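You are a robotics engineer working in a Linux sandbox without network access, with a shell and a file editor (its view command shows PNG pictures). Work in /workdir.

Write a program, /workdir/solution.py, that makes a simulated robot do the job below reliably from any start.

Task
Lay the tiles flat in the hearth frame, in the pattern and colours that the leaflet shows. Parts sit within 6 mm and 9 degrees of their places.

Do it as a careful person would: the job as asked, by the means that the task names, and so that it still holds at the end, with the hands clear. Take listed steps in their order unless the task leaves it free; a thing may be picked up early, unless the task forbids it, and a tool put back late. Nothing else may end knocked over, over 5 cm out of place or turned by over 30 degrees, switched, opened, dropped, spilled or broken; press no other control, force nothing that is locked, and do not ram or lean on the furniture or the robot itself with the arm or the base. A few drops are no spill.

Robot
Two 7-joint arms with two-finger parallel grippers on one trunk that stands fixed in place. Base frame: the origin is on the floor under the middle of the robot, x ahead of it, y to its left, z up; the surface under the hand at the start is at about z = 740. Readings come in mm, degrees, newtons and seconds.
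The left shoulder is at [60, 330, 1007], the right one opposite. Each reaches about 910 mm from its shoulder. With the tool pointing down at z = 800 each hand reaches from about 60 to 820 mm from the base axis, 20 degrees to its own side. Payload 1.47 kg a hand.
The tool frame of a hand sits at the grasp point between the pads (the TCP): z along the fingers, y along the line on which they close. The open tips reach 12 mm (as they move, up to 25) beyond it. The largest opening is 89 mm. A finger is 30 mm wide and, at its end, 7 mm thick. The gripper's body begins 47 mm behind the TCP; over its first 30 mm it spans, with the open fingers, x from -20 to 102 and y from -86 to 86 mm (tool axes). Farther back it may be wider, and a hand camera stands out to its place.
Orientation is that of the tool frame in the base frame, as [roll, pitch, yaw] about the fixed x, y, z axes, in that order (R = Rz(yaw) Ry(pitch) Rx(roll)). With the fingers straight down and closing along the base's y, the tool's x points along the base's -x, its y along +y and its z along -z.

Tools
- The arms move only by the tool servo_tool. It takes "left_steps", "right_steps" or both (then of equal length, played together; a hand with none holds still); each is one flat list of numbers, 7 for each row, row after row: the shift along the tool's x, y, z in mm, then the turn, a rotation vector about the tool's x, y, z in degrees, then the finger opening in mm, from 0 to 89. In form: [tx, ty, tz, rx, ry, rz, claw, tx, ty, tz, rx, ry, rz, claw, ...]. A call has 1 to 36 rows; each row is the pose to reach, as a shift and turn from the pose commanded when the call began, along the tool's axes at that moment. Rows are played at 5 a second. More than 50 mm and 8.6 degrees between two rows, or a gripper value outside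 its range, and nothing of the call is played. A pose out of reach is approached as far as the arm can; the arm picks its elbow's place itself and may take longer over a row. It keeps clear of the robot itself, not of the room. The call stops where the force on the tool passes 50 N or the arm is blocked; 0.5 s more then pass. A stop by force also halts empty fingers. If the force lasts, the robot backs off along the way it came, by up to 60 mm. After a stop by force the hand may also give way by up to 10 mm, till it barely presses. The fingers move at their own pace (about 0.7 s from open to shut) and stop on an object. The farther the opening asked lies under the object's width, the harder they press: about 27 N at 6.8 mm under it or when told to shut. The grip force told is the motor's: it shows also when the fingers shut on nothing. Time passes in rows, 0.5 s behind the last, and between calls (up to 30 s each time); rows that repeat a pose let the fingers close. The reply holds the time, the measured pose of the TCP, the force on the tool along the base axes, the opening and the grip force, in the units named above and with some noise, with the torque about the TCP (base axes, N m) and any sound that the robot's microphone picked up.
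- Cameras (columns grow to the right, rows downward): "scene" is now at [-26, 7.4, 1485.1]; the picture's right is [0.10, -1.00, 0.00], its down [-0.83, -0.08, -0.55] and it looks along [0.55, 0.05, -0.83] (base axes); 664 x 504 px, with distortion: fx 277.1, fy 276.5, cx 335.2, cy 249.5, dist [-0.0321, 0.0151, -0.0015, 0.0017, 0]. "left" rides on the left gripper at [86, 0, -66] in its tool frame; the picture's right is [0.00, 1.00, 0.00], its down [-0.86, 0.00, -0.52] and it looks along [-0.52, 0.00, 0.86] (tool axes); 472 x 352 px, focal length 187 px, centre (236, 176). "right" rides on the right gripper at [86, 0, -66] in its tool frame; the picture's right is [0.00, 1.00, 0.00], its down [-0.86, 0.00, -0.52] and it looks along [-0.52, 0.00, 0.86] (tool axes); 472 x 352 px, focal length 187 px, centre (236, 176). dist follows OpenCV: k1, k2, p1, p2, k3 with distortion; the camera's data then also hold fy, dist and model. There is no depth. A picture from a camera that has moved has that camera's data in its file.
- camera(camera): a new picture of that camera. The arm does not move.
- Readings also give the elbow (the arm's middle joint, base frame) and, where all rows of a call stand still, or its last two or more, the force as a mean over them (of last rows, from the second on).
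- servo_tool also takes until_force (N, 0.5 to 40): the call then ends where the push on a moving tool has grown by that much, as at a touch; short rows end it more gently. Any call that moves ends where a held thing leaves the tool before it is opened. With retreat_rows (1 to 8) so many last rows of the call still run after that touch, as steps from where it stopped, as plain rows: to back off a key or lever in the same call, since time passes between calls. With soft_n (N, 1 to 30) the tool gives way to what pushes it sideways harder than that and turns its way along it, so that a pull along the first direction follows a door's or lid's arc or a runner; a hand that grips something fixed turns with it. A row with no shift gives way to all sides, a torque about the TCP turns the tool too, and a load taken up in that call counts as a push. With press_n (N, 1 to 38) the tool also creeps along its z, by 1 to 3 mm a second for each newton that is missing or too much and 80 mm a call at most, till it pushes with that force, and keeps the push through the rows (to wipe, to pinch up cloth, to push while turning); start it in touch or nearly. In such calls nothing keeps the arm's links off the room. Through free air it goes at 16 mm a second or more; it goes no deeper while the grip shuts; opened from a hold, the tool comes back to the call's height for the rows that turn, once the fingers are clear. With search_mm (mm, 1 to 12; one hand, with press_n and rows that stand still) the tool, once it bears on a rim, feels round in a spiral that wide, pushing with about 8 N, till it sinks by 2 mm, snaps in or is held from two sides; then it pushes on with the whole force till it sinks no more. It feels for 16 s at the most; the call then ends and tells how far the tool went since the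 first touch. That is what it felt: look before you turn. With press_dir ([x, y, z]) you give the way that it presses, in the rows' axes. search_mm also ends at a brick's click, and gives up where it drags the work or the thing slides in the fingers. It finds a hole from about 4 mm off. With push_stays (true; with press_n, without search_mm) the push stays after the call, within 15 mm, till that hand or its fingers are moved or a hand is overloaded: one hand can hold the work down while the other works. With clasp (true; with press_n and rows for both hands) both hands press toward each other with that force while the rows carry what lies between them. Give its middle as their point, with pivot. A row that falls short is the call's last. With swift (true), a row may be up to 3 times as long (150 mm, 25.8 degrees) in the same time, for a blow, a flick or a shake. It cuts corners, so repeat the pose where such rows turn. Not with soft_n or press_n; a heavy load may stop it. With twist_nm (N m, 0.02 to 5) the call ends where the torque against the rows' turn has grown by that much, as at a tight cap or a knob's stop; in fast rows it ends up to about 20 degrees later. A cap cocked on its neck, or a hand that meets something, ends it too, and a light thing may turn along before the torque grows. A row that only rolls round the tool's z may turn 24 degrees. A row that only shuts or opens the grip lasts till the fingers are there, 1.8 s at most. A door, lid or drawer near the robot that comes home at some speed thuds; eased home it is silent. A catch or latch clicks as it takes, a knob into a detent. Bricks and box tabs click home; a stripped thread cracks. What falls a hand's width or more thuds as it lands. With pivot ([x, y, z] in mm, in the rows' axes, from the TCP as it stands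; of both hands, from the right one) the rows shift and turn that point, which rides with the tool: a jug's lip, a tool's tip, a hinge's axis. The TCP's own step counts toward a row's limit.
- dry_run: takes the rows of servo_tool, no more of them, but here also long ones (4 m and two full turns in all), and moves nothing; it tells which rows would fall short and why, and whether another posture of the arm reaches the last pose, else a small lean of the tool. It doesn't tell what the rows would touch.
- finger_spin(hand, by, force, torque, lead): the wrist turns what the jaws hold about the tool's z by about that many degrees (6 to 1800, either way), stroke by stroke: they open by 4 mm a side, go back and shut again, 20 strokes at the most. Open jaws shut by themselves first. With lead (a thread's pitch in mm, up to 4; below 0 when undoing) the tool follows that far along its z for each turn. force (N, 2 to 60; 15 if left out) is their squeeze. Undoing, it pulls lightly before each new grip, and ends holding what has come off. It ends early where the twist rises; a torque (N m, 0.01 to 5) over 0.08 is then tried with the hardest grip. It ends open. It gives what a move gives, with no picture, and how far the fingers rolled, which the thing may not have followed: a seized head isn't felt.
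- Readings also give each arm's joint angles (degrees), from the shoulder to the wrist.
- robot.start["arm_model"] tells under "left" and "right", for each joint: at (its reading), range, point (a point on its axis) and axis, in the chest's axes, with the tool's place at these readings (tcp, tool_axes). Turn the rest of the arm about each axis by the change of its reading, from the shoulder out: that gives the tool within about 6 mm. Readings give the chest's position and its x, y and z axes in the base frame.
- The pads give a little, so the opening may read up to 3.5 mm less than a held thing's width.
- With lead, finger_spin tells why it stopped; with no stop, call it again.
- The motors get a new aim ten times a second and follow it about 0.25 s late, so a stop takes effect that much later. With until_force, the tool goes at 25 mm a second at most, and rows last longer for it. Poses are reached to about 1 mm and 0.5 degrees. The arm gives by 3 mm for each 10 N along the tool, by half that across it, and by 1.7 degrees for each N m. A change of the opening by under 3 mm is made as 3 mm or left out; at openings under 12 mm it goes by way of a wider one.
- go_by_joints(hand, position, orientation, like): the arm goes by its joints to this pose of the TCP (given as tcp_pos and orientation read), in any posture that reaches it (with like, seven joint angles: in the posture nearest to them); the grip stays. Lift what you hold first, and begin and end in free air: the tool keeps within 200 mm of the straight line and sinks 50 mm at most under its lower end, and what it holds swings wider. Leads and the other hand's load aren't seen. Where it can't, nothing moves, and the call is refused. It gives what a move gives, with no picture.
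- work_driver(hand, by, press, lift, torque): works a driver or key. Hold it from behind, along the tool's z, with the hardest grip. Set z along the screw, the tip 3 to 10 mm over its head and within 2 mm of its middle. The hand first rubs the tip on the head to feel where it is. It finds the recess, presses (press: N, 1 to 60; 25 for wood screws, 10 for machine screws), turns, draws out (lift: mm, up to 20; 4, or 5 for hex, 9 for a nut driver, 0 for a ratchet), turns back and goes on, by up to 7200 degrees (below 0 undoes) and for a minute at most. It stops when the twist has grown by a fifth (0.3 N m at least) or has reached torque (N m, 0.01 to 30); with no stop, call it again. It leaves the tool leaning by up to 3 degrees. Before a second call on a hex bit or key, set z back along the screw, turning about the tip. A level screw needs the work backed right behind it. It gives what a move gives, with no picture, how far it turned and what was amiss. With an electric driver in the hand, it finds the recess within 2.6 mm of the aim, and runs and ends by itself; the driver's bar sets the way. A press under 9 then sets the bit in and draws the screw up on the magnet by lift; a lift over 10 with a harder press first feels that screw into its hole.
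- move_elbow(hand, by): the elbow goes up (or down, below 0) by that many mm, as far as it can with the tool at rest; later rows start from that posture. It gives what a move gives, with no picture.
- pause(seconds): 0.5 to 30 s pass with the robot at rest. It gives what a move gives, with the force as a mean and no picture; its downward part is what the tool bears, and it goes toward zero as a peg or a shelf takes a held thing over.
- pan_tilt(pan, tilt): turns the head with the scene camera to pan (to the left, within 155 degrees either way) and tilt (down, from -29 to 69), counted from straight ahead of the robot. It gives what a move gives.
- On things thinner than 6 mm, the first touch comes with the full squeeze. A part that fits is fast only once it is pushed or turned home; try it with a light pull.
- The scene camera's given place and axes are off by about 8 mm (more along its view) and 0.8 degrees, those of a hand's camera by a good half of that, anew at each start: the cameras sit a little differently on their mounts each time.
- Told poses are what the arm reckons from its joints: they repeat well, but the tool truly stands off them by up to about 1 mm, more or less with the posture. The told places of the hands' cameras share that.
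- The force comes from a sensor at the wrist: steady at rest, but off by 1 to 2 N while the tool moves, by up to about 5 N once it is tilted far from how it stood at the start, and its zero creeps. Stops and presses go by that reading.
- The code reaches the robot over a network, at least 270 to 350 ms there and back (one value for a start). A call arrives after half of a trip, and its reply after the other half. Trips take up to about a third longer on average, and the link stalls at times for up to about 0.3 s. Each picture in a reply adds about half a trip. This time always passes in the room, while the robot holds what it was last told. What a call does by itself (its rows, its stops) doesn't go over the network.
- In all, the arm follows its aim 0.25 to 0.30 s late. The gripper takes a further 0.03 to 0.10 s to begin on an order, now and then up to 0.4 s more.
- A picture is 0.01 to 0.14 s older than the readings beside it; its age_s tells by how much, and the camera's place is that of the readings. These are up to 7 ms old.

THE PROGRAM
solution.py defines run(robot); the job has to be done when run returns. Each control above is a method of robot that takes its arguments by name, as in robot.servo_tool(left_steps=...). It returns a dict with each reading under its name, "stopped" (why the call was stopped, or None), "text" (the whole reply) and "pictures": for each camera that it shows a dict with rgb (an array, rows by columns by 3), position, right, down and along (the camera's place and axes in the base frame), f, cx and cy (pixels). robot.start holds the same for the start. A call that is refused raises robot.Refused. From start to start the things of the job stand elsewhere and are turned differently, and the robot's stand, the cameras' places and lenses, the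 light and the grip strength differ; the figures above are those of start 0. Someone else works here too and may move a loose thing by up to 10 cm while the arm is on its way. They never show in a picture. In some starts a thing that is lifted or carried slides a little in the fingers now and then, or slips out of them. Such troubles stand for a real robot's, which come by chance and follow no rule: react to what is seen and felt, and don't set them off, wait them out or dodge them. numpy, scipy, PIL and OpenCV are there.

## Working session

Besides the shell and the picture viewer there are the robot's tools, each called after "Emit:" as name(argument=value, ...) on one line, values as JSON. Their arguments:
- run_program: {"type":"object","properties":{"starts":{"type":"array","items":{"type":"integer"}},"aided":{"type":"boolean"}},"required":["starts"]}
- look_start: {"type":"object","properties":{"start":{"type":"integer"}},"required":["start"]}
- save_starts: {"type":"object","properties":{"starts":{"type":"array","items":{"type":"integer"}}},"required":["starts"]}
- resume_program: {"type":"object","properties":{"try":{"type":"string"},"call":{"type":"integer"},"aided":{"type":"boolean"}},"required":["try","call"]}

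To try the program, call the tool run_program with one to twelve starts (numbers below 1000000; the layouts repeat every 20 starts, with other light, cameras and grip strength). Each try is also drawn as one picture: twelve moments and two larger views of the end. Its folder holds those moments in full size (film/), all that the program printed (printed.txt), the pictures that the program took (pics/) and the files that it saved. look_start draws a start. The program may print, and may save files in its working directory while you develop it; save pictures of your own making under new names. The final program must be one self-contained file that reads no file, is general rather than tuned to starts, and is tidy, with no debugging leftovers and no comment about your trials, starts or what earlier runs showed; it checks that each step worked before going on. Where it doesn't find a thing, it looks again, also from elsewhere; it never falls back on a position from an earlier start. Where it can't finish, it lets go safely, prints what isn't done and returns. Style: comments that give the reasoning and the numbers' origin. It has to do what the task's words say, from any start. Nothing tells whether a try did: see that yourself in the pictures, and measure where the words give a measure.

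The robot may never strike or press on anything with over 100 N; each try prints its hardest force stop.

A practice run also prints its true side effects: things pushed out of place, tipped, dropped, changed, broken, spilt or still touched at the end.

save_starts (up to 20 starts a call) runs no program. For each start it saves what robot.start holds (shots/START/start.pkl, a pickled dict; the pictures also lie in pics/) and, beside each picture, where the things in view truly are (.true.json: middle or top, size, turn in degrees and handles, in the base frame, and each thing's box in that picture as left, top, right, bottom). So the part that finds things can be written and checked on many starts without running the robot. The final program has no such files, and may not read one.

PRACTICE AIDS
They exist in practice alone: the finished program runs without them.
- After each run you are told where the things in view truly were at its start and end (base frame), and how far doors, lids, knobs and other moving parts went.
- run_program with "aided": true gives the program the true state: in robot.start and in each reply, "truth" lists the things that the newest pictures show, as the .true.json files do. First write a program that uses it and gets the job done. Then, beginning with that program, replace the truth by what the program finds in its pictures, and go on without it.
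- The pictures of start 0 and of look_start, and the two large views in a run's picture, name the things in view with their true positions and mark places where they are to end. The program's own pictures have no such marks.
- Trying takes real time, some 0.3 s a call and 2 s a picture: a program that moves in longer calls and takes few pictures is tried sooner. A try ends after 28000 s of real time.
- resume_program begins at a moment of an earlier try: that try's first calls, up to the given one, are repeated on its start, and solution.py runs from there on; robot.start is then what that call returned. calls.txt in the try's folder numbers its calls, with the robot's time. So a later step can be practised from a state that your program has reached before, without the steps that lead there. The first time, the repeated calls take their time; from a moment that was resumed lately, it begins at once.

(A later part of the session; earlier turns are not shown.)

```bash
cd /workdir && cat parts/2_vision.py
```

```text
# ------------------------------------------------------------------------------------ vision

def tip(gap):
    """How far the finger tips stand beyond the TCP: they swing on 55 mm links, from 12 mm
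    when wide open to 25 mm at the most."""
    return np.sqrt(55 ** 2 - (gap / 2 - 9) ** 2) - 29.8


class View:
    """A picture with the place of its camera."""

    def __init__(self, picture, white=(1, 1, 1), mount=np.zeros(6), offset=0, gap=None):
        self.picture, self.offset, self.gap = picture, offset, gap
        self.rgb = cv2.GaussianBlur(picture['rgb'].astype('f4') / np.float32(white), (0, 0), .9)
        self.f = picture['f']
        self.middle = np.array([picture['cx'], picture['cy']]) - .5    # pixel centres are whole
        self.remount(mount)

    def remount(self, mount):
        """Corrects the told camera by a shift and a turn in its own axes."""
        told = np.array([self.picture[name] for name in ('right', 'down', 'along')])
        self.eye = self.picture['position'] - self.offset + mount[:3] @ told
        self.axes = turn(mount[3:]).T @ told

    def pixels(self, in_camera):
        return in_camera[..., :2] / np.maximum(in_camera[..., 2:], 1) * self.f + self.middle

    def project(self, points):
        return self.pixels((points - self.eye) @ self.axes.T)

    @staticmethod
    def read(image, pixels):
        """The image between its pixels; 0 outside of it."""
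        flat = np.float32(pixels).reshape(-1, pixels.shape[-2], 2)
        values = cv2.remap(image, flat, None, cv2.INTER_LINEAR)
        return values.reshape(pixels.shape[:-1] + image.shape[2:])

    @staticmethod
    def fill(image, pixels, value):
        hull = cv2.convexHull(np.int32(np.clip(pixels, -4000, 4000) * 16))
        return cv2.fillConvexPoly(image, hull, value, shift=4)

    def silhouette(self, points):
        return self.fill(np.zeros(self.rgb.shape[:2], 'u1'), self.project(points), 1)

    @cached_property
    def usable(self):
        """1 where the picture tells something: off the gripper, and within 62 degrees of
        straight down, beyond which gloss bleaches the colours."""
        rows, columns = np.indices(self.rgb.shape[:2])
        rays = np.dstack([(columns - self.middle[0]) / self.f, (rows - self.middle[1]) / self.f,
                          np.ones(rows.shape)])
        usable = np.float32(-rays @ self.axes[:, 2] > .47 * np.linalg.norm(rays, axis=2))
        if self.gap is not None:
            usable[300:] = 0    # the gripper's body
            end, inner = tip(self.gap) + 2, self.gap / 2 - 2
            finger = [(inner, end), (inner + 13, end), (inner, end - 45), (inner + 21, end - 45)]
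            link = [(inner - 6, end - 42), (inner + 21, end - 36), (10, -47), (inner + 48, -47)]
            # The hand camera's place and axes in the tool frame, as given.
            axes = np.array([[0, 1, 0], [-.856, 0, -.517], [-.517, 0, .856]])
            for part, side in product((finger, link), (1, -1)):
                box = np.array([(x, side * y, z) for x in (-19, 19) for y, z in part])
                self.fill(usable, self.pixels((box - [86, 0, -66]) @ axes.T), 0)
        return usable

    @cached_property
    def colours(self):
        """For each material, how much each pixel looks like it, from 0 to 1.

        With the frame's floor as grey, (red - green, green - blue) over the brightness is about
        (0, -.05) on black, (.07, .17) cream, (.26, .27) the board, (.32, .23) the rails,
        (.72, .11) red, (-.27, -.5) blue and (-.42, .31) green. The ramps lie between those.
        """
        level = self.rgb.mean(2) + 4
        a = (self.rgb[..., 0] - self.rgb[..., 1]) / level
        b = (self.rgb[..., 1] - self.rgb[..., 2]) / level
        wood = ramp(a, .1, .22) * ramp(a - b, .4, .2) * ramp(a + b, .8, .7)
        bright = np.log(level / np.median(level[wood * self.usable > .8].tolist() or level))
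        grey = ramp(a + b, .36, .12) * ramp(a + b, -.5, -.3) * ramp(abs(a - b), .35, .2)
        cream = ramp(a, .23, .13) * ramp(b, .04, .13) * ramp(b - a, -.03, .06) * ramp(a, -.1, 0)
        # A black tile's glossy top can be as bright as the floor, but is bluer; its sides are
        # darker than any shadow. This measure is 0 +- .015 on the floor and .09 on such a tile.
        cool = .6 * a - b - .06 * bright - .11 * np.minimum(bright + .5, 0)
        return {'black': grey * ramp(cool, .015, .055), 'cream': cream * ramp(bright, -1.1, -.7),
                'red': ramp(a - b, .12, .48) * (a > .1), 'blue': ramp(-a - b, .15, .55),
                'green': ramp(b - a, .2, .55), 'grey': grey, 'wood': wood}

    @cached_property
    def gradients(self):
        """The colour gradient's products (xx, xy, yy), over its size nearby: so a sharp edge
        counts for more than a soft shadow, however strong. The 0.012 is the grain's."""
        log = np.log(self.rgb + 15)
        x, y = cv2.Sobel(log, -1, 1, 0) / 8, cv2.Sobel(log, -1, 0, 1) / 8
        products = np.dstack([(x * x).mean(2), (x * y).mean(2), (y * y).mean(2)])
        nearby = cv2.GaussianBlur(np.sqrt(products[..., 0] + products[..., 2]), (0, 0), 2.5)
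        return products / (nearby[..., None] + .012) ** 2

    def heights(self, frame, tiles):
        """For each pixel, the height of the known thing that hides all that is lower."""
        heights = np.zeros(self.rgb.shape[:2], 'f4')
        for rail in frame.rails():
            self.fill(heights, self.project(rail), RIM)
        for tile in sorted(tiles, key=lambda t: t.top):
            face = tile.corners[np.argsort(-tile.corners[:, 2])[:len(tile.shape.outline)]]
            self.fill(heights, self.project(face), face[:, 2].min())
        return heights

    def cover(self, evidence, surface, p, R):
        """For each of many poses, the evidence summed over a surface's picture, in steradians."""
        points, areas = (np.float32(part) for part in surface)
        eye = np.float32(np.einsum('kji,kj->ki', R, self.eye - p))    # in the body's axes
        facing = eye @ areas.T - (points * areas).sum(1)
        shown = (facing > 0).any(0)
        if not shown.any():
            return np.zeros(len(p))
        rays = points[shown] - eye[:, None]
        values = self.read(evidence, self.pixels(rays @ np.float32(self.axes @ R).swapaxes(1, 2)))
        visible = R[:, 2] @ points[shown].T + p[:, 2:] > values[..., 1] - 1.5
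        angles = np.maximum(facing[:, shown], 0) / np.einsum('kmi,kmi->km', rays, rays) ** 1.5
        return (angles * visible * values[..., 0]).sum(1)

    def edges(self, pieces, p, R):
        """For each of many poses and each piece of a body's edges: its pixel, its length in the
        picture if it shows, and that length times the picture's sharpness across it."""
        pieces = np.float32(pieces)
        eye = np.float32(np.einsum('kji,kj->ki', R, self.eye - p))    # in the body's axes
        rays, to_camera = pieces[:, 0] - eye[:, None], np.float32(self.axes @ R).swapaxes(1, 2)
        pixels = self.pixels(rays @ to_camera)
        dx, dy = np.moveaxis(self.pixels((rays + pieces[:, 1]) @ to_camera) - pixels, 2, 0)
        xx, xy, yy = np.moveaxis(self.read(self.gradients, pixels), 2, 0)
        # Beside a face that is only a pixel or two wide, an inner edge blurs into the outline.
        widths = np.einsum('kmi,mfi->fkm', rays, -pieces[:, 2:]) * self.f / (rays ** 2).sum(2)
        narrow, wide = np.minimum(*widths), np.maximum(*widths)
        shown = np.where(narrow > 0, ramp(narrow, 1, 3), wide > 0)
        return (pixels, shown * np.hypot(dx, dy),
                shown * np.sqrt(abs(dy * dy * xx - 2 * dx * dy * xy + dx * dx * yy)))


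def climb(score, p, R, shift, swing, rounds, axes=np.eye(3)):
    """Evolves poses toward the best score, by ever smaller random shifts and turns along the
    given axes. Returns the best place, its axes and its score."""
    p, R = np.reshape(p, (-1, 3)), np.reshape(R, (-1, 3, 3))
    scores = score(p, R)
    for size in .78 ** np.arange(rounds):
        best = np.argsort(-scores)[:10]
        parents = np.resize(best, 90)
        steps = RANDOM.normal(0, size, (2, len(parents), 3))
        new_p = p[parents] + (steps[0] * shift) @ axes.T
        new_R = turn((steps[1] * swing) @ axes.T) @ R[parents]
        p, R = np.vstack([p[best], new_p]), np.vstack([R[best], new_R])
        scores = np.r_[scores[best], score(new_p, new_R)]
    best = scores.argmax()
    return p[best], R[best], scores[best]


class Match:
    """Judges poses of one tile in some views: its colour finds it, and its edges pin it down."""

    def __init__(self, colour, views, frame, others):
        self.colour, self.shape, self.views = colour, SHAPES[colour], views
        self.evidence = []    # per view: the votes for the colour, the hiding heights, what counts
        for view in views:
            counted = view.usable.copy()
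            for twin in (t for t in others if t.colour == colour):    # explained already
                counted[cv2.dilate(view.silhouette(twin.corners), None) > 0] = 0
            votes = cv2.GaussianBlur(2 * view.colours[colour] - 1, (0, 0), .8) * counted
            self.evidence.append(np.dstack([votes, view.heights(frame, others), counted]))

    def scorers(self, near):
        """A rough and a fine score for poses around a place. The first is about 1 for a tile
        that shows its colour in all views that have the place; the second adds its edges."""
        ranges = np.array([np.linalg.norm(view.eye - near) for view in self.views])
        shown = np.array([view.read(view.usable, view.project(near[None]))[0] for view in self.views])
        surface = self.shape.surface(2.2 if ranges.min() < 200 else 4)
        whole = abs(surface[1][:, 2]).sum() / 2 * (np.maximum(shown, .2) / ranges ** 2).sum()

        def rough(p, R):
            return sum(view.cover(evidence, surface, p, R)
                       for view, evidence in zip(self.views, self.evidence)) / whole

        return rough, lambda p, R: rough(p, R) + self.sharpness(p, R) / 2

    def sharpness(self, p, R):
        """How sharp the pictures are across the tile's edges: 0.9 to 1.3 where it truly is."""
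        total = length = 0
        heights = R[:, 2] @ self.shape.creases[:, 0].T + p[:, 2:]
        for view, evidence in zip(self.views, self.evidence):
            pixels, lengths, sharp = view.edges(self.shape.creases, p, R)
            _, hiding, counted = np.moveaxis(view.read(evidence, pixels), 2, 0)
            visible = counted * (heights > hiding - 1.5)
            total, length = total + (visible * sharp).sum(1), length + (visible * lengths).sum(1)
        return total / (length + 20)

    def overlap(self, tile):
        """Intersection over union of the tile's picture and its colour within 6 mm of it: the
        lower quartile of the views that show enough of it. Of several, at least two have to."""
        overlaps = []
        for view, evidence in zip(self.views, self.evidence):
            votes, heights, counted = np.moveaxis(evidence, 2, 0)
            inside = view.silhouette(tile.corners)
            margin = max(3, round(6 * view.f / np.linalg.norm(view.eye - tile.p)))
            coloured = (votes > 0) * cv2.dilate(inside, None, iterations=margin)
            shown = inside * counted * ((heights < tile.top - 1.5) | (coloured > 0))
            whole = cv2.contourArea(cv2.convexHull(np.float32(view.project(tile.corners))))
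            if shown.sum() > .25 * whole:
                overlaps.append((shown * coloured).sum() / np.maximum(shown, coloured).sum())
        return np.percentile(overlaps, 25) if len(overlaps) >= min(len(self.views), 2) else 0

    def certainty(self, tile):
        """About 1 for a true tile. A print on the leaflet fits only some of the views, and a
        shadow has no edges."""
        return self.overlap(tile) * self.sharpness(tile.p[None], tile.R[None])[0]

    def heat(self, grid):
        """How much a patch of the colour stands out at each place of a 4 mm grid."""
        layers = []
        for z in (BOARD + 7, FLOOR + 7, FLOOR + 20):
            places = grid + UP * z
            votes = sum(v.read(e, v.project(places))[..., 0] for v, e in zip(self.views, self.evidence))
            seen = sum(v.read(v.usable, v.project(places)) for v in self.views)
            layers.append(np.clip(votes / np.maximum(seen, 1), 0, 1))
        patch = np.max(layers, 0)
        return ndimage.uniform_filter(patch, 4) - .7 * ndimage.uniform_filter(patch, 30)


def find_empty_frame(view, around, extent):
    """The frame, as an even grey square with warm wood on all four sides, or None."""
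    warmth = np.log((view.rgb[..., 0] + 4) / (view.rgb[..., 2] + 4))
    image = np.dstack([warmth, view.usable])
    floor = lattice(*[np.linspace(-72, 72, 7)] * 2).reshape(-1, 3)
    side = lattice([93, 112], np.linspace(-70, 70, 6)).reshape(-1, 3)
    points = np.vstack([floor] + [side @ turn(a * UP).T for a in range(0, 360, 90)])

    def score(p, R):
        values = view.read(image, view.project(points @ R.swapaxes(1, 2) + p[:, None]))
        inside = values[:, :len(floor), 0]
        sides = values[:, len(floor):, 0].reshape(len(p), 4, -1).mean(2)
        unseen = 1 - values[..., 1].mean(1)
        return sides.min(1) - inside.mean(1) - inside.std(1) - unseen / 2

    steps = np.arange(-extent, extent + 1, 12)
    places = (lattice(steps, steps, FLOOR) + at_height(around, 0)).reshape(-1, 3)
    p, R, best = max((climb(score, places, np.tile(turn(yaw * UP), (len(places), 1, 1)),
                            [6, 6, 0], [0, 0, 4], 8) for yaw in range(-45, 45, 15)),
                     key=lambda found: found[2])
    # Wood is warmer than the floor by about 0.55 in this measure.
    return Frame(p, wrap(bearing(R[:, 0]), 90)) if best > .25 else None


def floor_colour(view, frame):
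    """The colour cast of a camera: what it makes of the empty frame's grey floor."""
    pixels = view.project(frame.to_base(lattice(*[np.linspace(-55, 55, 12)] * 2)))
    colour = np.median(view.read(view.rgb, pixels)[view.read(view.usable, pixels) > .9], 0)
    return colour / colour.mean()


def centre_votes(view):
    """Counts blue and green pixels with red on all four sides: only the leaflet shows that."""
    red = np.uint8(view.colours['red'] > .5)
    ringed = np.ones(red.shape, bool)
    for size, anchor in (((5, 30), (0, 2)), ((5, 30), (29, 2)), ((30, 5), (2, 0)), ((30, 5), (2, 29))):
        ringed &= cv2.dilate(red, np.ones(size, 'u1'), anchor=anchor) > 0
    return np.array([(view.colours[colour][ringed] > .6).sum() for colour in ('blue', 'green')])


def rim_edges(view, clear, points, along, outward, reach):
    """Looks for the rim's inner edge across each of the points, within reach (mm).

    Returns which were found, the pixels where, and the edge's normals in the picture.
    """
    pixels = view.project(points)
    tangent = view.project(points + along) - pixels
    tangent /= np.linalg.norm(tangent, axis=1)[:, None] + 1e-9
    normal = tangent[:, ::-1] * [1, -1]
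    scale = ((view.project(points + outward) - pixels) * normal).sum(1)
    normal *= np.sign(scale)[:, None]
    span = 2 + reach * view.f / (view.eye[2] - RIM)
    across = np.arange(-span, span, .25)
    strip = (pixels[:, None, None] + normal[:, None, None] * across[:, None, None]
             + tangent[:, None, None] * np.arange(-3, 4)[:, None])
    profile = view.read(view.rgb, strip).mean(2)
    step = (profile[:, 4:] - profile[:, :-4]) / (profile.mean(1, keepdims=True) + 1)
    strength = step[..., 0] - step[..., 2]    # from the grey floor to the warm rail
    if reach < 3:    # where the rail shows its dark inner wall, the edge is that wall's top
        wall_shown = ((view.eye - points) * outward).sum(1) < 0
        strength[wall_shown] = step[wall_shown].mean(2)
    peak = strength.argmax(1)
    edge = pixels + normal * across[2 + peak, None]
    found = (peak > 0) & (peak < strength.shape[1] - 1) & (strength.max(1) > .03)
    return found & (view.read(clear, edge) > .99), edge, normal


def fit_mount(views, frame):
    """Fits a hand camera's mount and the empty frame to the rim's inner edge. Returns both, and
    each view's misses in pixels."""
    along = np.repeat([heading(a + 90) for a in range(0, 360, 90)], 16, 0)
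    outward = np.cross(along, UP)
    rim = outward * INNER + along * np.tile(np.linspace(-72, 72, 16), 4)[:, None]
    rim[:, 2] = RIM - FLOOR - CHAMFER
    clear = [cv2.erode(view.usable, None, iterations=7, borderValue=0) for view in views]

    def arrange(x):
        for view, stray in zip(views, x[9:].reshape(-1, 3)):
            view.remount(x[3:9])
            view.eye += stray
        return Frame(x, x[2])

    def misses(x):
        points = arrange(x).to_base(rim)
        return [((view.project(points) - edge) * normal).sum(1)[found]
                for view, (found, edge, normal) in zip(views, edges)]

    # The mount is told to about 5 mm and 0.5 degrees, and each posture strays by up to 1 mm.
    leeway = np.r_[100, 100, 100, 20, 20, 20, 2, 2, 2, np.ones(3 * len(views))]
    x = start = np.r_[frame.p[:2], frame.yaw, np.zeros(len(leeway) - 3)]
    for reach in (14, 7, 3.5, 2, 1.5):
        frame = arrange(x)
        edges = [rim_edges(view, mask, frame.to_base(rim), along @ frame.R.T, outward @ frame.R.T, reach)
                 for view, mask in zip(views, clear)]
        x = least_squares(lambda x: np.r_[np.arcsinh(np.concatenate(misses(x)) * 2) / 2,
                                          (x - start) / leeway], x).x
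    return x[3:9], arrange(x), misses(x)


def fit_hearth(views, frame, laid, spread, hiding):
    """Fits the frame and the tiles on its floor to the views as one rigid thing, within spread
    (mm) of where it was; by its edges too if that is little. Returns the frame and how well its
    colours fit there, from -1 to 1."""
    steps = np.arange(-OUTER + 1.5, OUTER, 3)
    points = lattice(steps, steps).reshape(-1, 3)
    for tile in laid:    # near a tile the floor and the rail are hidden, shaded or tinted
        points = points[tile.shape.outside(tile.to_local(frame.to_base(points))) > 20]
    ring = abs(points).max(1)
    floor, rails = points[(ring < INNER - 6) & (ring > 45)], points[ring > INNER] + UP * (RIM - FLOOR)
    parts = [('grey', floor, np.tile(9 * UP, (len(floor), 1))),
             ('wood', rails, np.tile(9 * UP, (len(rails), 1)))]
    pieces = [frame.CREASES]
    for tile in laid:
        skin, areas = tile.shape.surface(3)
        parts.append((tile.colour, frame.to_local(tile.to_base(skin)), areas @ tile.R.T @ frame.R))
        pieces.append(tile.shape.creases @ tile.R.T @ frame.R)
        pieces[-1][:, 0] += frame.to_local(tile.p)

    pieces = np.vstack(pieces)
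    outlines, samples = [], []    # what is in plain view: pieces of edge, and coloured points
    for view in views:
        heights, counted = view.heights(frame, laid), view.usable.copy()
        for tile in hiding:
            counted[cv2.dilate(view.silhouette(tile.corners), None, iterations=3) > 0] = 0
        blocked = np.where(cv2.erode(counted, None, iterations=3, borderValue=0), heights, 1e4)

        def plain(points):
            places = frame.to_base(points)
            hidden_below = view.read(blocked + 1, view.project(places))    # 0 outside the picture
            return (hidden_below > 0) & (places[:, 2] > hidden_below - 2.5)

        if (shown := plain(pieces[:, 0])).any():
            outlines.append((view, pieces[shown]))
        for colour, points, areas in (part for part in parts if len(part[1])):
            rays = frame.to_local(view.eye) - points
            angles = (rays * areas).sum(1) / np.linalg.norm(rays, axis=1) ** 3
            if (shown := plain(points) & (angles > 0)).any():
                votes = cv2.GaussianBlur(2 * view.colours[colour] - 1, (0, 0), 1.2)
                samples.append((view, np.dstack([votes * counted, counted]), points[shown], angles[shown]))

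    def fit(p, R):
        votes, seen = sum(np.einsum('kmi,m->ik', view.read(image, view.project(
            points @ R.swapaxes(1, 2) + p[:, None])), angles) for view, image, points, angles in samples)
        return votes / (seen + .02)

    def sharpness(p, R):
        length, total = sum(np.sum(view.edges(shown, p, R)[1:], 2) for view, shown in outlines)
        return total / (length + 20)

    def score(p, R):    # among poses that fit alike, the one nearest to the old wins
        edges = 2 * sharpness(p, R) if spread < 20 else 0
        return fit(p, R) + edges - .04 * (apart(p, frame.p) / spread) ** 2

    count = 100 if spread < 20 else 1000
    seeds = RANDOM.uniform(-1, 1, (2, count, 3)) * np.linspace(0, 1, count)[:, None] ** .5
    p, R, _ = climb(score, frame.p + seeds[0] * [spread, spread, 0],
                    turn(seeds[1] * UP * spread / 4) @ frame.R,
                    [min(spread / 4, 8)] * 2 + [0], [0, 0, min(spread / 6, 5)], 13)
    return Frame(p, bearing(R[:, 0])), fit(p[None], R[None])[0]


class Board:
    """Where the board is open from above. Beyond it stand the leaflet and other tall things."""
    CELL = 4

    def __init__(self, views, frame):
        steps = np.arange(-400, 401, self.CELL)
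        self.grid = lattice(steps, steps) + at_height(frame.p, 0)
        places = self.grid + UP * BOARD
        wood = sum(v.read(v.colours['wood'] * v.usable, v.project(places)) for v in views)
        seen = sum(v.read(v.usable, v.project(places)) for v in views)
        bare = ndimage.binary_opening(wood > .6 * np.maximum(seen, 1), iterations=2)
        parts, _ = ndimage.label(bare | (frame.ring(places) < OUTER + 15))
        board = np.uint8(parts == parts[len(steps) // 2, len(steps) // 2])
        # Tiles leave gaps in the wood that are narrower than 130 mm; the leaflet is wider.
        board = cv2.morphologyEx(np.pad(board, 20), cv2.MORPH_CLOSE, np.ones((33, 33), 'u1'))[20:-20, 20:-20]
        distance = ndimage.distance_transform_edt
        self.distance = (distance(1 - board) - distance(board)) * self.CELL

    def beyond(self, points):
        """How far points lie off the board; below 0 on it."""
        cells = (np.asarray(points)[..., :2] - self.grid[0, 0, :2]) / self.CELL
        values = ndimage.map_coordinates(self.distance, cells.reshape(-1, 2).T, order=1, mode='nearest')
        return values.reshape(cells.shape[:-1])

    def headroom(self, points):
        """How far points are over all that stands round the board. The leaflet rises from its
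        edge at 53 degrees, to 240 mm; the other things stand farther back."""
        return points[..., 2] - BOARD - np.clip(1.3 * self.beyond(points) + 15, 0, 255)
```

```bash
cd /workdir && cat parts/3_arm.py && cat parts/9_dev.py
```

```text
# -------------------------------------------------------------------------------------- arms

LEVEL = np.zeros(3)    # no tilt: the fingers point straight down
TRAVEL = 850           # TCP height between places: the hand's body is then over all around


def tool_axes(yaw, tilt=LEVEL):
    """Fingers down, the camera's side toward yaw; then tilted by a level rotation vector."""
    return turn(tilt) @ turn(yaw * UP) @ np.diag([1., -1., -1.])


def hand_outline(gap):
    """The hand's outermost points in the tool frame: camera, knuckles and finger tips."""
    half = [(102, 25, -47), (0, gap / 2 + 42, -47), (15, gap / 2 + 10, tip(gap)), (-15, gap / 2 + 10, tip(gap))]
    return np.array([(x, side * y, z) for x, y, z in half for side in (1, -1)])


class Arm(Body):
    """One arm; p and R are its TCP as last measured, shifted so that both hands agree."""
    # From the arm model: the wrist joint lies 247 mm behind the TCP and 76 mm nearer to the
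    # shoulder, and the two links span 649 mm, of which 25 are left as they near full stretch.
    HAND, WRIST_OFFSET, SPAN = 247, 76, 624
    ROLL_LIMIT = 168    # the last joint turns by 175 degrees either way

    def __init__(self, robot, side):
        self.robot, self.side = robot, side
        self.sign = 1 if side == 'left' else -1
        self.shoulder = np.array([60, 330 * self.sign, 1007.])
        self.offset, self.mount, self.white = np.zeros(3), np.zeros(6), np.ones(3)
        self.opening, self.holding, self.board = 89, None, None
        self.read(robot.start)

    def read(self, reply):
        def value(name):
            return reply[f'{self.side}_{name}']

        self.p = np.array(value('tcp_pos')) - self.offset
        self.R = Rotation.from_euler('xyz', value('orientation'), degrees=True).as_matrix()
        self.gap, self.tilt = value('finger_gap'), tilt_of(-self.R[:, 2])
        # The yaw is counted on through full turns, by the last joint, so no path runs it out.
        by_joint = self.azimuth(self.p) + self.sign * value('joint angles')[6]
        self.roll = by_joint + wrap(bearing((turn(-self.tilt) @ self.R)[:, 0]) - by_joint)

    def shift_origin(self, by):
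        self.offset = self.offset + by
        self.p = self.p - by

    def azimuth(self, p):
        return bearing(np.asarray(p) - self.shoulder)

    def twist(self, p, yaw):
        """About how far the last joint is turned with the hand at this place and yaw."""
        return wrap(yaw - self.azimuth(p))

    def spare_reach(self, p, tilt=LEVEL):
        wrist = p + turn(tilt) @ UP * self.HAND
        return self.SPAN - np.hypot(apart(wrist, self.shoulder) - self.WRIST_OFFSET,
                                    wrist[2] - self.shoulder[2])

    def in_reach(self, p, tilt=LEVEL):
        """The place, drawn toward the shoulder as far as needed."""
        p = np.array(p, float)
        while self.spare_reach(p, tilt) < 0 and apart(p, self.shoulder) > 300:
            p -= 4 * heading(self.azimuth(p))
        return p

    def lean_for(self, p):
        """The outward lean of the tool that brings a far place in reach, 18 degrees at most."""
        lacking = np.clip(-self.spare_reach(p), 0, 70)
        return heading(self.azimuth(p) - 90) * np.degrees(np.arcsin(lacking / self.HAND)) * 1.1

    def pose(self, p, yaw=None, tilt=None):
        twist = self.twist(p, self.roll if yaw is None else yaw)
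        roll = self.azimuth(p) + np.clip(twist, -self.ROLL_LIMIT, self.ROLL_LIMIT)
        return np.r_[p, roll, self.tilt if tilt is None else tilt]

    def follow(self, poses, gap=None, step=35, hold=1, **guard):
        """Goes straight from pose to pose. Tells whether a guard ended the move at a touch."""
        self.opening = self.opening if gap is None else min(gap, 89)
        way = [np.r_[self.p, self.roll, self.tilt]]
        for goal in poses:
            change = goal - way[-1]
            count = max(np.linalg.norm(change[:3]) / step, np.linalg.norm(change[3:]) / 8, 1)
            way += list(np.linspace(way[-1], goal, int(np.ceil(count)) + 1)[1:])
        way += [way[-1]] * hold    # the arm follows a quarter second late
        for first in range(0, len(way) - 1, 36):
            origin, *rest = [Body(q[:3], tool_axes(q[3], q[4:])) for q in way[first:first + 37]]
            rows = [[*origin.to_local(row.p),
                     *Rotation.from_matrix(origin.R.T @ row.R).as_rotvec(degrees=True),
                     self.opening] for row in rest]
            reply = self.robot.servo_tool(**{f'{self.side}_steps': np.ravel(rows).tolist()}, **guard)
            self.read(reply)
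            stop = reply['stopped'] or ''
            if self.holding and ('left the tool' in stop or self.gap < 8):
                self.holding = None
                raise Mishap('the tile slipped out of the fingers')
            if 'as much as was asked' in stop:
                return True
            if stop:
                raise Mishap(f'the {self.side} arm {stop}')
        if np.linalg.norm(self.p - way[-1][:3]) > 12 and 'press_n' not in guard:
            raise Mishap(f'the {self.side} arm fell short of {way[-1][:3].round()}')
        return False

    def move(self, p, yaw=None, tilt=None, **options):
        return self.follow([self.pose(p, yaw, tilt)], **options)

    def settle(self, p, yaw, tilt=LEVEL, **options):
        """Moves until the measured pose is within 0.7 mm and 0.6 degrees of the goal."""
        goal = self.pose(p, yaw, tilt)
        for _ in range(3):
            self.follow([goal], hold=2, **options)
            if np.linalg.norm(self.p - goal[:3]) < .7 and abs(self.roll - goal[3]) < .6:
                return
        if np.linalg.norm(self.p - goal[:3]) > 2 or abs(self.roll - goal[3]) > 2:
            raise Mishap(f'the {self.side} arm does not get to {goal[:4].round()}')

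    def safe_height(self, poses):
        """The TCP's height that keeps the open hand off the board's surroundings in these poses."""
        if self.board is None:    # until the board is mapped the hand stays over the frame
            return 0
        return max(q[2] - self.board.headroom(
            Body(q[:3], tool_axes(q[3], q[4:])).to_base(hand_outline(89))).min() for q in poses)

    def travel(self, p, yaw, tilt=LEVEL, height=0, **options):
        """Up, across and down, so that nothing is swept on the way."""
        way = [self.pose(p, yaw, tilt)]
        height = max(height, self.p[2], p[2], self.safe_height(np.linspace(self.pose(self.p), way[0], 25)))
        if height > p[2] + 3:
            way.insert(0, self.pose(self.in_reach(at_height(p, height), tilt), yaw, tilt))
        if height > self.p[2] + 3:
            way.insert(0, self.pose(self.in_reach(at_height(self.p, height), self.tilt)))
        self.follow(way, **options)

    def feel(self, p, force=3):
        """Goes toward a place at 10 mm a second, till it touches. Tells whether it did."""
        return self.move(p, step=2, until_force=force)

    def set_fingers(self, gap):
        self.move(self.p, gap=gap, hold=2)

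    def park(self):
        """Out to its own side, clear of the other arm and of the head camera's view. Going by
        the joints also undoes any odd posture that the elbow has drifted into."""
        self.move(self.in_reach(at_height(self.p, max(self.p[2], 960)), self.tilt))
        place = np.array([330., 430 * self.sign, 1020])
        yaw = self.azimuth(place) - 90 * self.sign
        try:
            self.read(self.robot.go_by_joints(hand=self.side, position=place.tolist(),
                                              orientation=[180, 0, yaw],
                                              like=[-20, -30, 0, 130, 0, 70, -90]))
        except self.robot.Refused:
            self.travel(place, yaw)

    def snap(self):
        picture = self.robot.camera(camera=self.side)['pictures'][self.side]
        return View(picture, self.white, self.mount, self.offset, self.gap)

    def look(self, eye, yaw, lean=0):
        """A picture from about this place of the camera. Without lean it shows from 12 degrees
        behind straight down to 38 ahead, and on between the fingers; lean turns it back."""
        tilt = -lean * heading(yaw + 90)
        p = eye - tool_axes(yaw, tilt) @ [86, 0, -66]
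        for _ in range(3):
            p[2] = max(p[2], self.safe_height([self.pose(p, yaw, tilt)]))
            p = self.in_reach(p, tilt)
        self.travel(p, yaw, tilt, height=TRAVEL * (apart(p, self.p) > 120), gap=89, hold=2)
        return self.snap()




# ---- development wrapper (not part of the final program)
import pickle as _pk, time as _tm, copy as _cp, traceback as _tb
np.set_printoptions(suppress=True)
_REC=[]; _TXT=open('trace.txt','w'); _ST={'n':0,'truth':[],'t':0}
def _say(*a):
    _TXT.write(f"[{_ST['n']} t{_ST['t']:.0f}] "+' '.join(str(x) for x in a)+'\n'); _TXT.flush()
class _Proxy:
    def __init__(s,r): s.r=r; s.start=r.start; s.Refused=r.Refused
    def __getattr__(s,name):
        f=getattr(s.r,name)
        def call(**kw):
            _ST['n']+=1; r=f(**kw); _ST['t']=r.get('time',_ST['t'])
            if 'left_tcp_pos' in r: _ST['last']=r
            if name=='camera':
                for p in r['pictures'].values(): p['n']=_ST['n']; p['truth']=r.get('truth')
                _ST['truth']=r.get('truth') or []
            if r.get('stopped') and 'as much' not in r['stopped']: _say('STOP',r['stopped'][:150])
            return r
        return call
def _v(v): return dict(pic={k:x for k,x in v.picture.items() if k!='rgb'},eye=v.eye,axes=v.axes,gap=v.gap,white=v.white_,offset=v.offset)
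def _t(t): return (t.colour,t.p.copy(),t.R.copy(),t.flat)
def _s(t): return f"{t.colour} {t.p.round(1)} yaw {t.yaw:.1f} tilt {np.linalg.norm(t.tilt):.0f} {'flat' if t.flat else 'ODD'}"
_N={'black':'square','red':'oblong','cream':'triangle','blue':'centre','green':'spare'}
def _true(t,views):
    T=[u for v in views[::-1] for u in (v.picture.get('truth') or []) if u['name']==_N[t.colour]+' tile']
    if not T: return ''
    def c(u): return np.array(u['centre'])+[0,0,.5]+(13.7*heading(u['yaw']+45) if t.colour=='cream' else 0)
    u=min(T,key=lambda u:apart(c(u),t.p)); y=u['yaw']-(45 if t.colour=='cream' else 0)
    return f"| err {(t.p-c(u)).round(1)} {wrap(t.yaw-y,t.shape.period):.1f} truetilt {u['tilt']}"
_i=View.__init__
def _init(s,picture,white=(1,1,1),*a,**k): s.white_=np.array(white); _i(s,picture,white,*a,**k)
View.__init__=_init
def _wrap(cls,name,after=None,before=None):
    f=getattr(cls,name) if cls else globals()[name]
    def g(*a,**k):
        t0=_tm.process_time(); b=before(*a,**k) if before else None
        r=f(*a,**k)
        if after: after(r,b,_tm.process_time()-t0,*a,**k)
        return r
    setattr(cls,name,g) if cls else globals().__setitem__(name,g)
_CL=[]
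_wrap(None,'climb',lambda r,b,dt,*a,**k:_CL.append(r))
def _loc(r,b,dt,s,match,near,spread,others):
    fr,fl=_CL[-2:]; fr_=Tile(match.colour,*fr[:2])
    _say('  locate',len(match.views),_s(r),f'ov {match.overlap(r):.2f}',f'cert {match.certainty(r):.2f} flat {fl[2]:.2f} free +{fr[2]-fl[2]:.2f} (tilt {np.linalg.norm(fr_.tilt):.0f} dz {fr[0][2]-fl[0][2]:.1f})',_true(r,match.views),f'{dt:.1f}s')
    _REC.append(dict(kind='locate',n=_ST['n'],colour=match.colour,views=[_v(v) for v in match.views],near=near.copy(),spread=spread,others=[_t(t) for t in others],frame=(s.frame.p,s.frame.yaw),board=s.board,out=_t(r)))
_wrap(Job,'locate',_loc)
def _fh(r,b,dt,views,frame,laid,spread,hiding=()):
    _say('  hearth',len(views),spread,'moved',(r[0].p-frame.p)[:2].round(1),f'{r[0].yaw-frame.yaw:.1f} fit {r[1]:.2f} {dt:.1f}s')
    _REC.append(dict(kind='hearth',n=_ST['n'],views=[_v(v) for v in views],frame=(frame.p,frame.yaw),laid=b[0],spread=spread,hiding=b[1]))
_wrap(None,'fit_hearth',_fh,lambda views,frame,laid,spread,hiding=():([_t(t) for t in laid],[_t(t) for t in hiding]))
_wrap(None,'fit_mount',lambda r,b,dt,views,frame,*a,**k:_say('  rim',r[1].p[:2].round(1),f'{r[1].yaw:.2f}',r[0].round(2),[(int((abs(m)<1).sum()),len(m)) for m in r[2]],f'{dt:.1f}s'))
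_wrap(None,'find_empty_frame',lambda r,b,dt,*a:_say('empty frame',r and (r.p.round(1),round(r.yaw,1)),f'{dt:.1f}s',[round(c[2],2) for c in _CL[-6:]]))
_wrap(None,'centre_votes',lambda r,b,dt,*a:_say('votes',r))
_wrap(Job,'calibrate',lambda r,b,dt,s,arm,first:_say('calibrated',arm.side,arm.offset.round(1),arm.white.round(2)))
def _hb(s,view):
    t=s.carried(); _REC.append(dict(kind='hold',n=_ST['n'],views=[_v(view)],tile=_t(t),others=[_t(o) for o in s.others(t)],frame=(s.frame.p,s.frame.yaw),arm=(s.arm.p,s.arm.R))); return t.p.copy()
def _ha(r,b,dt,s,view):
    t=s.arm.holding; p,R,sc=_CL[-1]; seen=Tile(t.colour,p,R)
    _say('  hold',((p-b)@s.arm.R).round(1),f'pitch {np.linalg.norm(seen.tilt):.1f} score {sc:.2f} cert',np.round(Match(t.colour,[view],s.frame,s.others(t)).certainty(seen),2),'gap',s.arm.gap,_true(seen,[view]))
_wrap(Job,'check_hold',_ha,_hb)
_wrap(Job,'survey',lambda r,b,dt,s:_say('survey done',len(s.tiles),f'{dt:.0f}s'),lambda s:_say('SURVEY'))
_wrap(Job,'handle',None,lambda s,t,slots:_say('HANDLE',_s(t),len(slots)))
_wrap(Job,'review',None,lambda s,t:_say('REVIEW',len(t)))
_wrap(Job,'take',lambda r,b,dt,s,t,g:_say('  taken',r,'gap',s.arm.gap,'off',(s.arm.p-g.p).round(1)),lambda s,t,g:_say('  take',g.arm.side,f'cost {g.cost:.0f}',g.p.round(1),f'yaw {g.yaw:.0f} twist {g.arm.twist(g.p,g.yaw):.0f}',g.tilt.round(0)[:2],f'w {g.width:.1f} open {g.opening:.0f} depth {g.depth:.1f}',g.true))
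_wrap(Job,'lay',None,lambda s,t,g,slot,yaw:_say('  lay',np.round(slot.aim[:2],1),f'yaw {yaw:.0f}'))
_wrap(Job,'inspect',lambda r,b,dt,s,t,yaw:[_say('  SEAT',sl.colour,(s.frame.to_local(t.p)-sl.aim)[:2].round(1),np.round(s.frame.error(t,sl.aim,sl.yaw),1)) for sl,u in s.seats().items() if u is t])
_wrap(Job,'set_aside',None,lambda s:_say('  ASIDE'))
_wrap(Job,'slide',None,lambda s,t,goal,swing=0:_say('SLIDE',_s(t),(goal-t.p)[:2].round(1),round(swing,1)))
_wrap(Job,'drag',None,lambda s,t,goal,swing=0:_say('DRAG',_s(t),(goal-t.p)[:2].round(1),round(swing,1)))
def _ft(s): r=_ST['last']; return np.r_[r[s.side+'_wrist_force'],r[s.side+'_ft_torque']]
_wrap(Arm,'feel',lambda r,b,dt,s,p,force=3:_say('  feel',r,(s.p-p).round(1),*(['F',(_ft(s)-b)[:3].round(1),'T',(_ft(s)-b)[3:].round(3)] if r else [])),lambda s,p,force=3:_ft(s))
_print=print
def print(*a): _say('PRINT',*a); _print(*a)
_run=run
def run(robot):
    try: _run(_Proxy(robot))
    except Exception: _say(_tb.format_exc()); raise
    finally:
        B={}
        for r in _REC:
            if 'board' in r: r['board']=B.setdefault(id(r['board']),(r['board'].grid[0,0],np.float16(r['board'].distance)))
        _pk.dump(_REC,open('rec.pkl','wb')); _say('cpu',round(_tm.process_time()))
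```

```bash
cd /workdir && sed -n 1,330p parts/4_job.py
```

```text
# --------------------------------------------------------------------------------------- job

# A way to take a tile. It is true if it holds a level tile squarely by its top, fit for laying.
Grasp = namedtuple('Grasp', 'cost arm p yaw tilt width opening depth true')
LIKELY, SURE = .55, .75    # certainties: below the first it is no tile, above the second it is


class Job:
    def __init__(self, robot):
        self.robot = robot
        self.arms = [Arm(robot, 'left'), Arm(robot, 'right')]
        self.arm = self.frame = self.board = None    # arm: the one at work; the other is parked
        self.tiles, self.slots = [], []
        self.hold = None      # the held tile's pose in the tool frame
        self.stale = True     # the scene has to be surveyed
        self.setbacks = 0     # mishaps since a tile was last laid
        self.nudges = {}      # how often the tile of each slot was corrected

    def use(self, arm):
        if arm is not self.arm:
            if self.arm:
                self.arm.park()
            self.arm = arm
        return arm

    # ------------------------------------------------------------------------ getting ready

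    def get_ready(self):
        for arm in self.arms:
            arm.park()
        for pan, tilt in ((None, None), (0, 55), (25, 55), (-25, 55)):
            if pan is not None:
                self.robot.pan_tilt(pan=pan, tilt=tilt)
            picture = self.robot.camera(camera='scene')['pictures']['scene']
            self.frame = find_empty_frame(View(picture), (500, 0), 340)
            if self.frame:
                break
        else:
            raise Mishap('the frame is nowhere to be seen')
        votes = centre_votes(View(picture, floor_colour(View(picture), self.frame)))

        # The nearer arm comes last, as it will do most of the work.
        far, near = sorted(self.arms, key=lambda arm: -apart(arm.shoulder, self.frame.p))
        for arm in (far, near):
            self.calibrate(self.use(arm), first=arm is far)

        for sideways in (0, -90, 90):    # only if the head camera left doubt
            if votes.max() >= 8 + 3 * votes.min():
                break
            eye = at_height(self.frame.p + [60, sideways, 0], 1020)
            votes = centre_votes(near.look(eye, 180))
        if votes.max() < 8 + 3 * votes.min():
            raise Mishap("the centre's colour can't be read off the leaflet")
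        self.slots = pattern(('blue', 'green')[votes.argmax()])
        print(f'The leaflet shows a {SHAPES[self.slots[-1].colour].name}.')

    def calibrate(self, arm, first):
        """Zeroes a hand's height on the frame's floor and fits its camera's mount. The second
        hand's places are then shifted to agree with the first's."""
        for attempt in range(4):
            yaw = arm.azimuth(self.frame.p) - 90 * arm.sign
            eye = at_height(self.frame.p + 15 * attempt * heading(yaw + 90) + 20 * heading(yaw), 1020)
            view = arm.look(eye, yaw, lean=22)
            frame = find_empty_frame(view, self.frame.p, 120)
            if not frame:
                continue
            arm.white = arm.white * floor_colour(view, frame)

            spot = arm.in_reach(at_height(frame.p, FLOOR + tip(0)))
            arm.travel(spot + 22 * UP, yaw, gap=0, hold=3)
            if not arm.feel(spot - 15 * UP, force=2):
                continue
            arm.shift_origin((arm.p - spot) * UP)
            arm.move(spot + 45 * UP)

            # A wrong mount moves the rim's picture with the wrist's turn; a wrong frame doesn't.
            views = []
            for twist, back, aside, z in ((-90, 30, 0, 980), (-140, 35, 45, 915), (-85, 45, -50, 905),
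                                          (-30, 20, 40, 940), (30, 45, -45, 905), (85, 30, 50, 930),
                                          (140, 35, -35, 915)):
                yaw = arm.azimuth(frame.p) + twist * arm.sign
                eye = frame.p + back * heading(yaw) + aside * heading(yaw + 90)
                views.append(arm.look(at_height(eye, z), yaw, lean=15 * (z > 920)))
            mount, frame, misses = fit_mount(views, frame)
            if all((abs(miss) < 1).sum() >= max(8, .6 * len(miss)) for miss in misses):
                arm.mount = mount
                if first or apart(frame.p, self.frame.p) > 5:
                    self.frame = frame
                arm.shift_origin(frame.p - self.frame.p)
                return
        raise Mishap(f"the {arm.side} hand's camera can't be calibrated on the frame")

    # ------------------------------------------------------------------- knowing what is where

    def level(self, points, margin=8):
        """The height of the frame, board or table under points; the board is taken as wider
        by margin, as its edge is known only roughly."""
        ring = self.frame.ring(points)
        return np.select([ring < INNER, ring < OUTER, self.board.beyond(points) < margin],
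                         [FLOOR, RIM, BOARD], TABLE)

    def others(self, tile):
        return [other for other in self.tiles if other is not tile]

    def ground(self, near, tiles):
        """Points on all that is around a place."""
        steps = np.arange(-80, 81, 2)
        points = lattice(steps, steps).reshape(-1, 3) + at_height(near, 0)
        points[:, 2] = self.level(points)
        return np.vstack([points] + [tile.skin() for tile in tiles if apart(tile.p, near) < 130])

    def clearance(self, tile, shifts, tiles):
        """The play that a level tile has to all that stands beside it, for each shift."""
        points = np.vstack([self.frame.walls(), self.ground(tile.p, tiles)])
        points = points[points[:, 2] > tile.p[2] - THICK / 2 + 3]
        points = points[tile.shape.outside(tile.to_local(points)) < 12 + abs(shifts).max() * 1.5]
        return np.array([tile.shape.outside(tile.to_local(points - shift)).min(initial=12)
                         for shift in shifts])

    def on_floor(self, tile):
        return tile.flat and self.frame.ring(tile.p) < INNER

    def on_frame(self, tile):
        return self.frame.ring(tile.skin()).min() < OUTER - 3

    def seats(self):
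        """The tiles that lie in a slot of theirs, if perhaps not yet well enough."""
        return {slot: tile for slot in self.slots for tile in self.tiles
                if tile.colour == slot.colour and self.on_floor(tile)
                and np.all(np.less(self.frame.error(tile, slot.aim, slot.yaw), (9, 15)))}

    def track_frame(self, views, spread, without=None):
        """Follows the frame, which is light enough to be shifted, and the tiles in it."""
        laid = [tile for tile in self.others(without) if self.on_floor(tile)]
        hiding = [tile for tile in self.tiles if tile not in laid]
        frame, fit = fit_hearth(views, self.frame, laid, spread, hiding)
        if fit < .45:
            raise Mishap('the frame is not where it was')
        for tile in self.others(self.arm.holding):
            if self.on_frame(tile):
                tile.p = frame.to_base(self.frame.to_local(tile.p))
                tile.R = frame.R @ self.frame.R.T @ tile.R
        self.frame = frame

    def locate(self, match, near, spread, others):
        """The tile that best explains the views near a place: flat if that does about as well
        as any other pose."""
        rough, fine = match.scorers(near)
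        inside = self.frame.ring(near) < INNER

        def supported(score):    # a tile neither sinks in nor floats by more than one under it
            def lessened(p, R):
                corners = match.shape.corners @ R.swapaxes(1, 2) + p[:, None]
                sunk = (self.level(corners, -8) - corners[..., 2]).max(1)
                return score(p, R) - .02 * (np.clip(sunk - 2.5, 0, 8) + np.maximum(-sunk - THICK - 3, 0))
            return lessened

        count = 400
        p = at_height(near, (FLOOR if inside else BOARD) + THICK / 2)
        p = p + RANDOM.uniform(-spread, spread, (count, 3)) * [1, 1, 0]
        R = turn(RANDOM.uniform(0, 360, (count, 1)) * UP)
        flat = Body(*climb(rough, p, R, [3, 3, 0], [0, 0, 8], 9)[:2])
        flat = Body(*climb(fine, flat.p, flat.R, [2, 2, 0], [0, 0, 4], 9)[:2])

        # Other poses: that one raised and tilted, and any at all that leans or stands on edge.
        tilts = RANDOM.normal(0, 12, (count, 3)) * [1, 1, .3]
        leaning = turn(RANDOM.normal(0, 25, (count, 3)) * [1, 1, 0]) @ R
        standing = R @ turn([90, 0, 0]) @ turn(RANDOM.integers(0, 8, (count, 1)) * 45 * UP)
        raised = RANDOM.uniform([-6, -6, -14], [6, 6, 22], (count, 3))
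        free = Body(*climb(supported(rough), np.vstack([flat.p + raised, p + raised, p + raised]),
                           np.vstack([turn(tilts) @ flat.R, leaning, standing]), [3] * 3, [8] * 3, 9)[:2])
        *pose, free_score = climb(supported(fine), [flat.p, free.p], [flat.R, free.R], [2.5] * 3, [6] * 3, 13)
        free = Tile(match.colour, *pose)

        # A tile on top of another is as high as one in the frame.
        levels = np.array([FLOOR] if inside else [TABLE, BOARD, FLOOR]) + THICK / 2
        z = levels[abs(levels - free.p[2]).argmin()]
        upright = turn(free.yaw * UP) if free.R[2, 2] > 0 else turn((free.yaw + 180) * UP)
        *pose, flat_score = climb(fine, [at_height(flat.p, z), at_height(free.p, z)], [flat.R, upright],
                                  [1, 1, 0], [0, 0, 2], 7)
        flat = Tile(match.colour, *pose, flat=True)
        alike = np.linalg.norm(free.tilt) < 6 and abs(free.p[2] - z) < 4
        possible = z < BOARD or self.clearance(flat, np.zeros((1, 3)), others)[0] > -2.5
        return flat if possible and (alike or flat_score > free_score - .1) else free

    def survey(self):
        """Looks the whole board over from above and finds every tile."""
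        arm = self.use(min(self.arms, key=lambda arm: apart(arm.shoulder, self.frame.p)))
        views = []
        for step in range(7):
            # With the camera's side toward the other arm, the picture spans the board's depth.
            eye = self.frame.p + [(0, 50, -50)[step % 3], (250 - 80 * step) * arm.sign, 0]
            eye += RANDOM.uniform(-25, 25, 3) * min(self.setbacks, 1)
            views.append(arm.look(at_height(eye, 1010), -90 * arm.sign, lean=18))
        for spread in (120, 8):
            self.track_frame(views, spread)
        self.board = self.arms[0].board = self.arms[1].board = Board(views, self.frame)
        self.find_tiles(views)
        self.stale = False

    def find_tiles(self, views):
        """Keeps the tiles that lie as they did, and searches for the rest: first for sure ones
        anywhere, then for likely ones on the board."""
        known, self.tiles = self.tiles, []
        for tile in (tile for tile in known if tile.flat):
            match = Match(tile.colour, views, self.frame, [other for other in known if other is not tile])
            if match.certainty(tile) > SURE or self.on_floor(tile) and match.overlap(tile) > .75:
                tile.checked = tile.checked and not self.on_frame(tile)
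                self.tiles.append(tile)
        grid = self.board.grid
        for (least, margin), (colour, count) in product(((SURE, 70), (LIKELY, 20)), COUNT.items()):
            unsearched = ramp(self.board.beyond(grid), margin, 0)
            for _ in range(count + 4):
                if sum(tile.colour == colour for tile in self.tiles) == count:
                    break
                match = Match(colour, views, self.frame, self.tiles)
                heat = match.heat(grid) * unsearched
                if heat.max() < .12:
                    break
                near = at_height(grid[np.unravel_index(heat.argmax(), heat.shape)], FLOOR)
                tile = self.locate(match, near, max(8, match.shape.radius / 2), self.tiles)
                if match.certainty(tile) > least:
                    self.tiles.append(tile)
                unsearched *= np.minimum(apart(grid, near), apart(grid, tile.p)) > 16

    def measure(self, tile, views, spread):
        """Finds a known tile anew in the views. Returns it as found, and the certainty."""
        match = Match(tile.colour, views, self.frame, self.others(tile))
        found = self.locate(match, tile.p, spread, self.others(tile))
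        return found, match.certainty(found)

    def update(self, tile, found, certainty):
        if certainty < LIKELY:
            self.tiles.remove(tile)
            raise Mishap(f'the {tile.shape.name} is not where it was')
        tile.p, tile.R, tile.flat, tile.checked = found.p, found.R, found.flat, True

    def inspect(self, tile, yaw):
        """Measures a tile from close by: in two views, or in four if those leave doubt."""
        z, views = max(890, tile.top + 115), []
        for pair in (((22, 0), (86, 0)), ((35, 55), (35, -55))):
            for back, sideways in pair:
                eye = tile.p + back * heading(yaw) + sideways * heading(yaw + 90)
                views.append(self.arm.look(at_height(eye, z), yaw))
            if self.on_frame(tile):
                self.track_frame(views, 8, without=tile)
            found, certainty = self.measure(tile, views, 14)
            if found.flat and certainty > SURE and apart(views[0].eye, views[1].eye) > 35:
                break
        self.update(tile, found, certainty)

    # ------------------------------------------------------------------------------ planning

    def grasps(self, tile, arms):
        """All ways to take a tile with the finger tips clear of what is around it."""
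        skin, ground = tile.skin(), self.ground(tile.p, self.others(tile))
        shape, lean = tile.shape, np.linalg.norm(tile.tilt)
        closings = [tile.R[:, 1]] + [tile.R[:, 0]] * (shape.period < 360) + [tile.R[:, 2]] * int(tile.on_edge)
        tilts = [LEVEL] + [tile.tilt] * int(8 < lean < 40)
        found = []
        for arm, closing, sense, own_tilt in product(arms, closings, (1, -1), tilts):
            tilt = own_tilt if own_tilt.any() else arm.lean_for(at_height(tile.p, tile.top + 35))
            closing = turn(-tilt) @ closing * sense
            if abs(closing[2]) > .65:
                continue
            yaw = bearing(closing) + 90
            tool = Body(tile.p, tool_axes(yaw, tilt))
            own, around = tool.to_local(skin), tool.to_local(ground)
            squarely = tile.flat and not tilt.any() and abs(np.ptp(own[:, 1]) - shape.width) < 1
            for shift, play in product((0, -8, 8) + (-16, 16) * (shape.period < 360), (12, 6)):
                held = own[abs(own[:, 0] - shift) < 14]    # a finger is 30 mm wide
                if not len(held):
                    continue
                low, high = held[:, 1].min(), held[:, 1].max()
                middle, width = (low + high) / 2, high - low
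                opening = min(width + play, 89)
                # The tool's z points down: first is where the pads begin to bear on both sides.
                first = max(held[abs(held[:, 1] - side) < 2, 2].min() for side in (low, high))
                across = abs(around[:, 1] - middle)
                under = (abs(around[:, 0] - shift) < 17) & (across > width / 2 - 1) & (across < opening / 2 + 10)
                depth = around[under, 2].min(initial=99) - 1.2 - first
                true = bool(squarely and shift == 0 and depth >= GRIP_DEPTH)
                depth = GRIP_DEPTH if true else min(depth, 10)
                if depth < 2.5 or width > 85:
                    continue
                p = tool.to_base([shift, middle, first + depth - tip(width)])
                if arm.spare_reach(p, tilt) < -2:
                    continue
                cost = 0 if true else 100 + 20 * max(0, 7 - depth) + 2 * abs(shift) + np.linalg.norm(tilt)
                cost += 3 * np.degrees(np.arcsin(abs(closing[2]))) + 6 * max(0, 12 - (opening - width))
                cost += self.awkwardness(arm, p, yaw, tilt, opening)
                found.append(Grasp(cost, arm, p, yaw, tilt, width, opening, depth, true))
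        return found

    def awkwardness(self, arm, p, yaw, tilt=LEVEL, opening=50):
        """A cost for a wrist near its end and for a hand that stands out over the board's edge."""
        body = Body(p, tool_axes(yaw, tilt)).to_base(hand_outline(opening)[:4])
        twist = abs(arm.twist(p, yaw))
        return (15 * max(0, -self.board.headroom(body).min()) + .3 * max(0, self.board.beyond(body).max())
                + max(0, twist - 140) + 15 * max(0, twist - arm.ROLL_LIMIT + 3))

    def plans(self, tile, slots, arms):
        """Ways to move a tile, best first, as (cost, grasp, slot, yaw of the hand there). With
        no slot, the tile is to be set aside on the board and taken anew from there."""
        plans = []
        for grasp in self.grasps(tile, arms):
            arm = grasp.arm
            cost = grasp.cost + 40 * (arm is not self.arm)
            # After mishaps chance decides among the near equals, so none is tried for ever.
            cost += RANDOM.uniform(0, 30 * max(0, self.setbacks - 1))
            plans.append((cost + 250, grasp, None, grasp.yaw))
            for slot in slots if grasp.true else []:
                p = at_height(self.frame.to_base(slot.aim), TRAVEL - 25)
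                for extra in range(0, 360, tile.shape.period):
                    yaw = grasp.yaw + self.frame.yaw + slot.yaw + extra - tile.yaw
                    twist = arm.twist(p, yaw)
                    if arm.spare_reach(p) > 3 and abs(twist) < arm.ROLL_LIMIT - 5:
                        swing = abs(twist - arm.twist(grasp.p, grasp.yaw))
                        # With its camera toward the frame's middle the hand sees most of it.
                        inward = heading(yaw) @ (self.frame.p - at_height(p, FLOOR))
                        plans.append((cost + .15 * swing + .1 * apart(p, grasp.p) - .3 * inward
                                      + max(0, abs(twist) - 140), grasp, slot, yaw))
        return sorted(plans, key=lambda plan: plan[0])

    def way_in(self, slot, tiles):
        """Where a tile goes down with the most play near its slot, and where it then is to
        end, in the frame's axes; None if there is no room."""
        ideal = Tile(slot.colour, self.frame.to_base(slot.aim) + UP * THICK / 2,
                     turn((self.frame.yaw + slot.yaw) * UP))
        shifts = lattice(*[np.arange(-4, 4.1, .5)] * 2).reshape(-1, 3) @ self.frame.R.T
```

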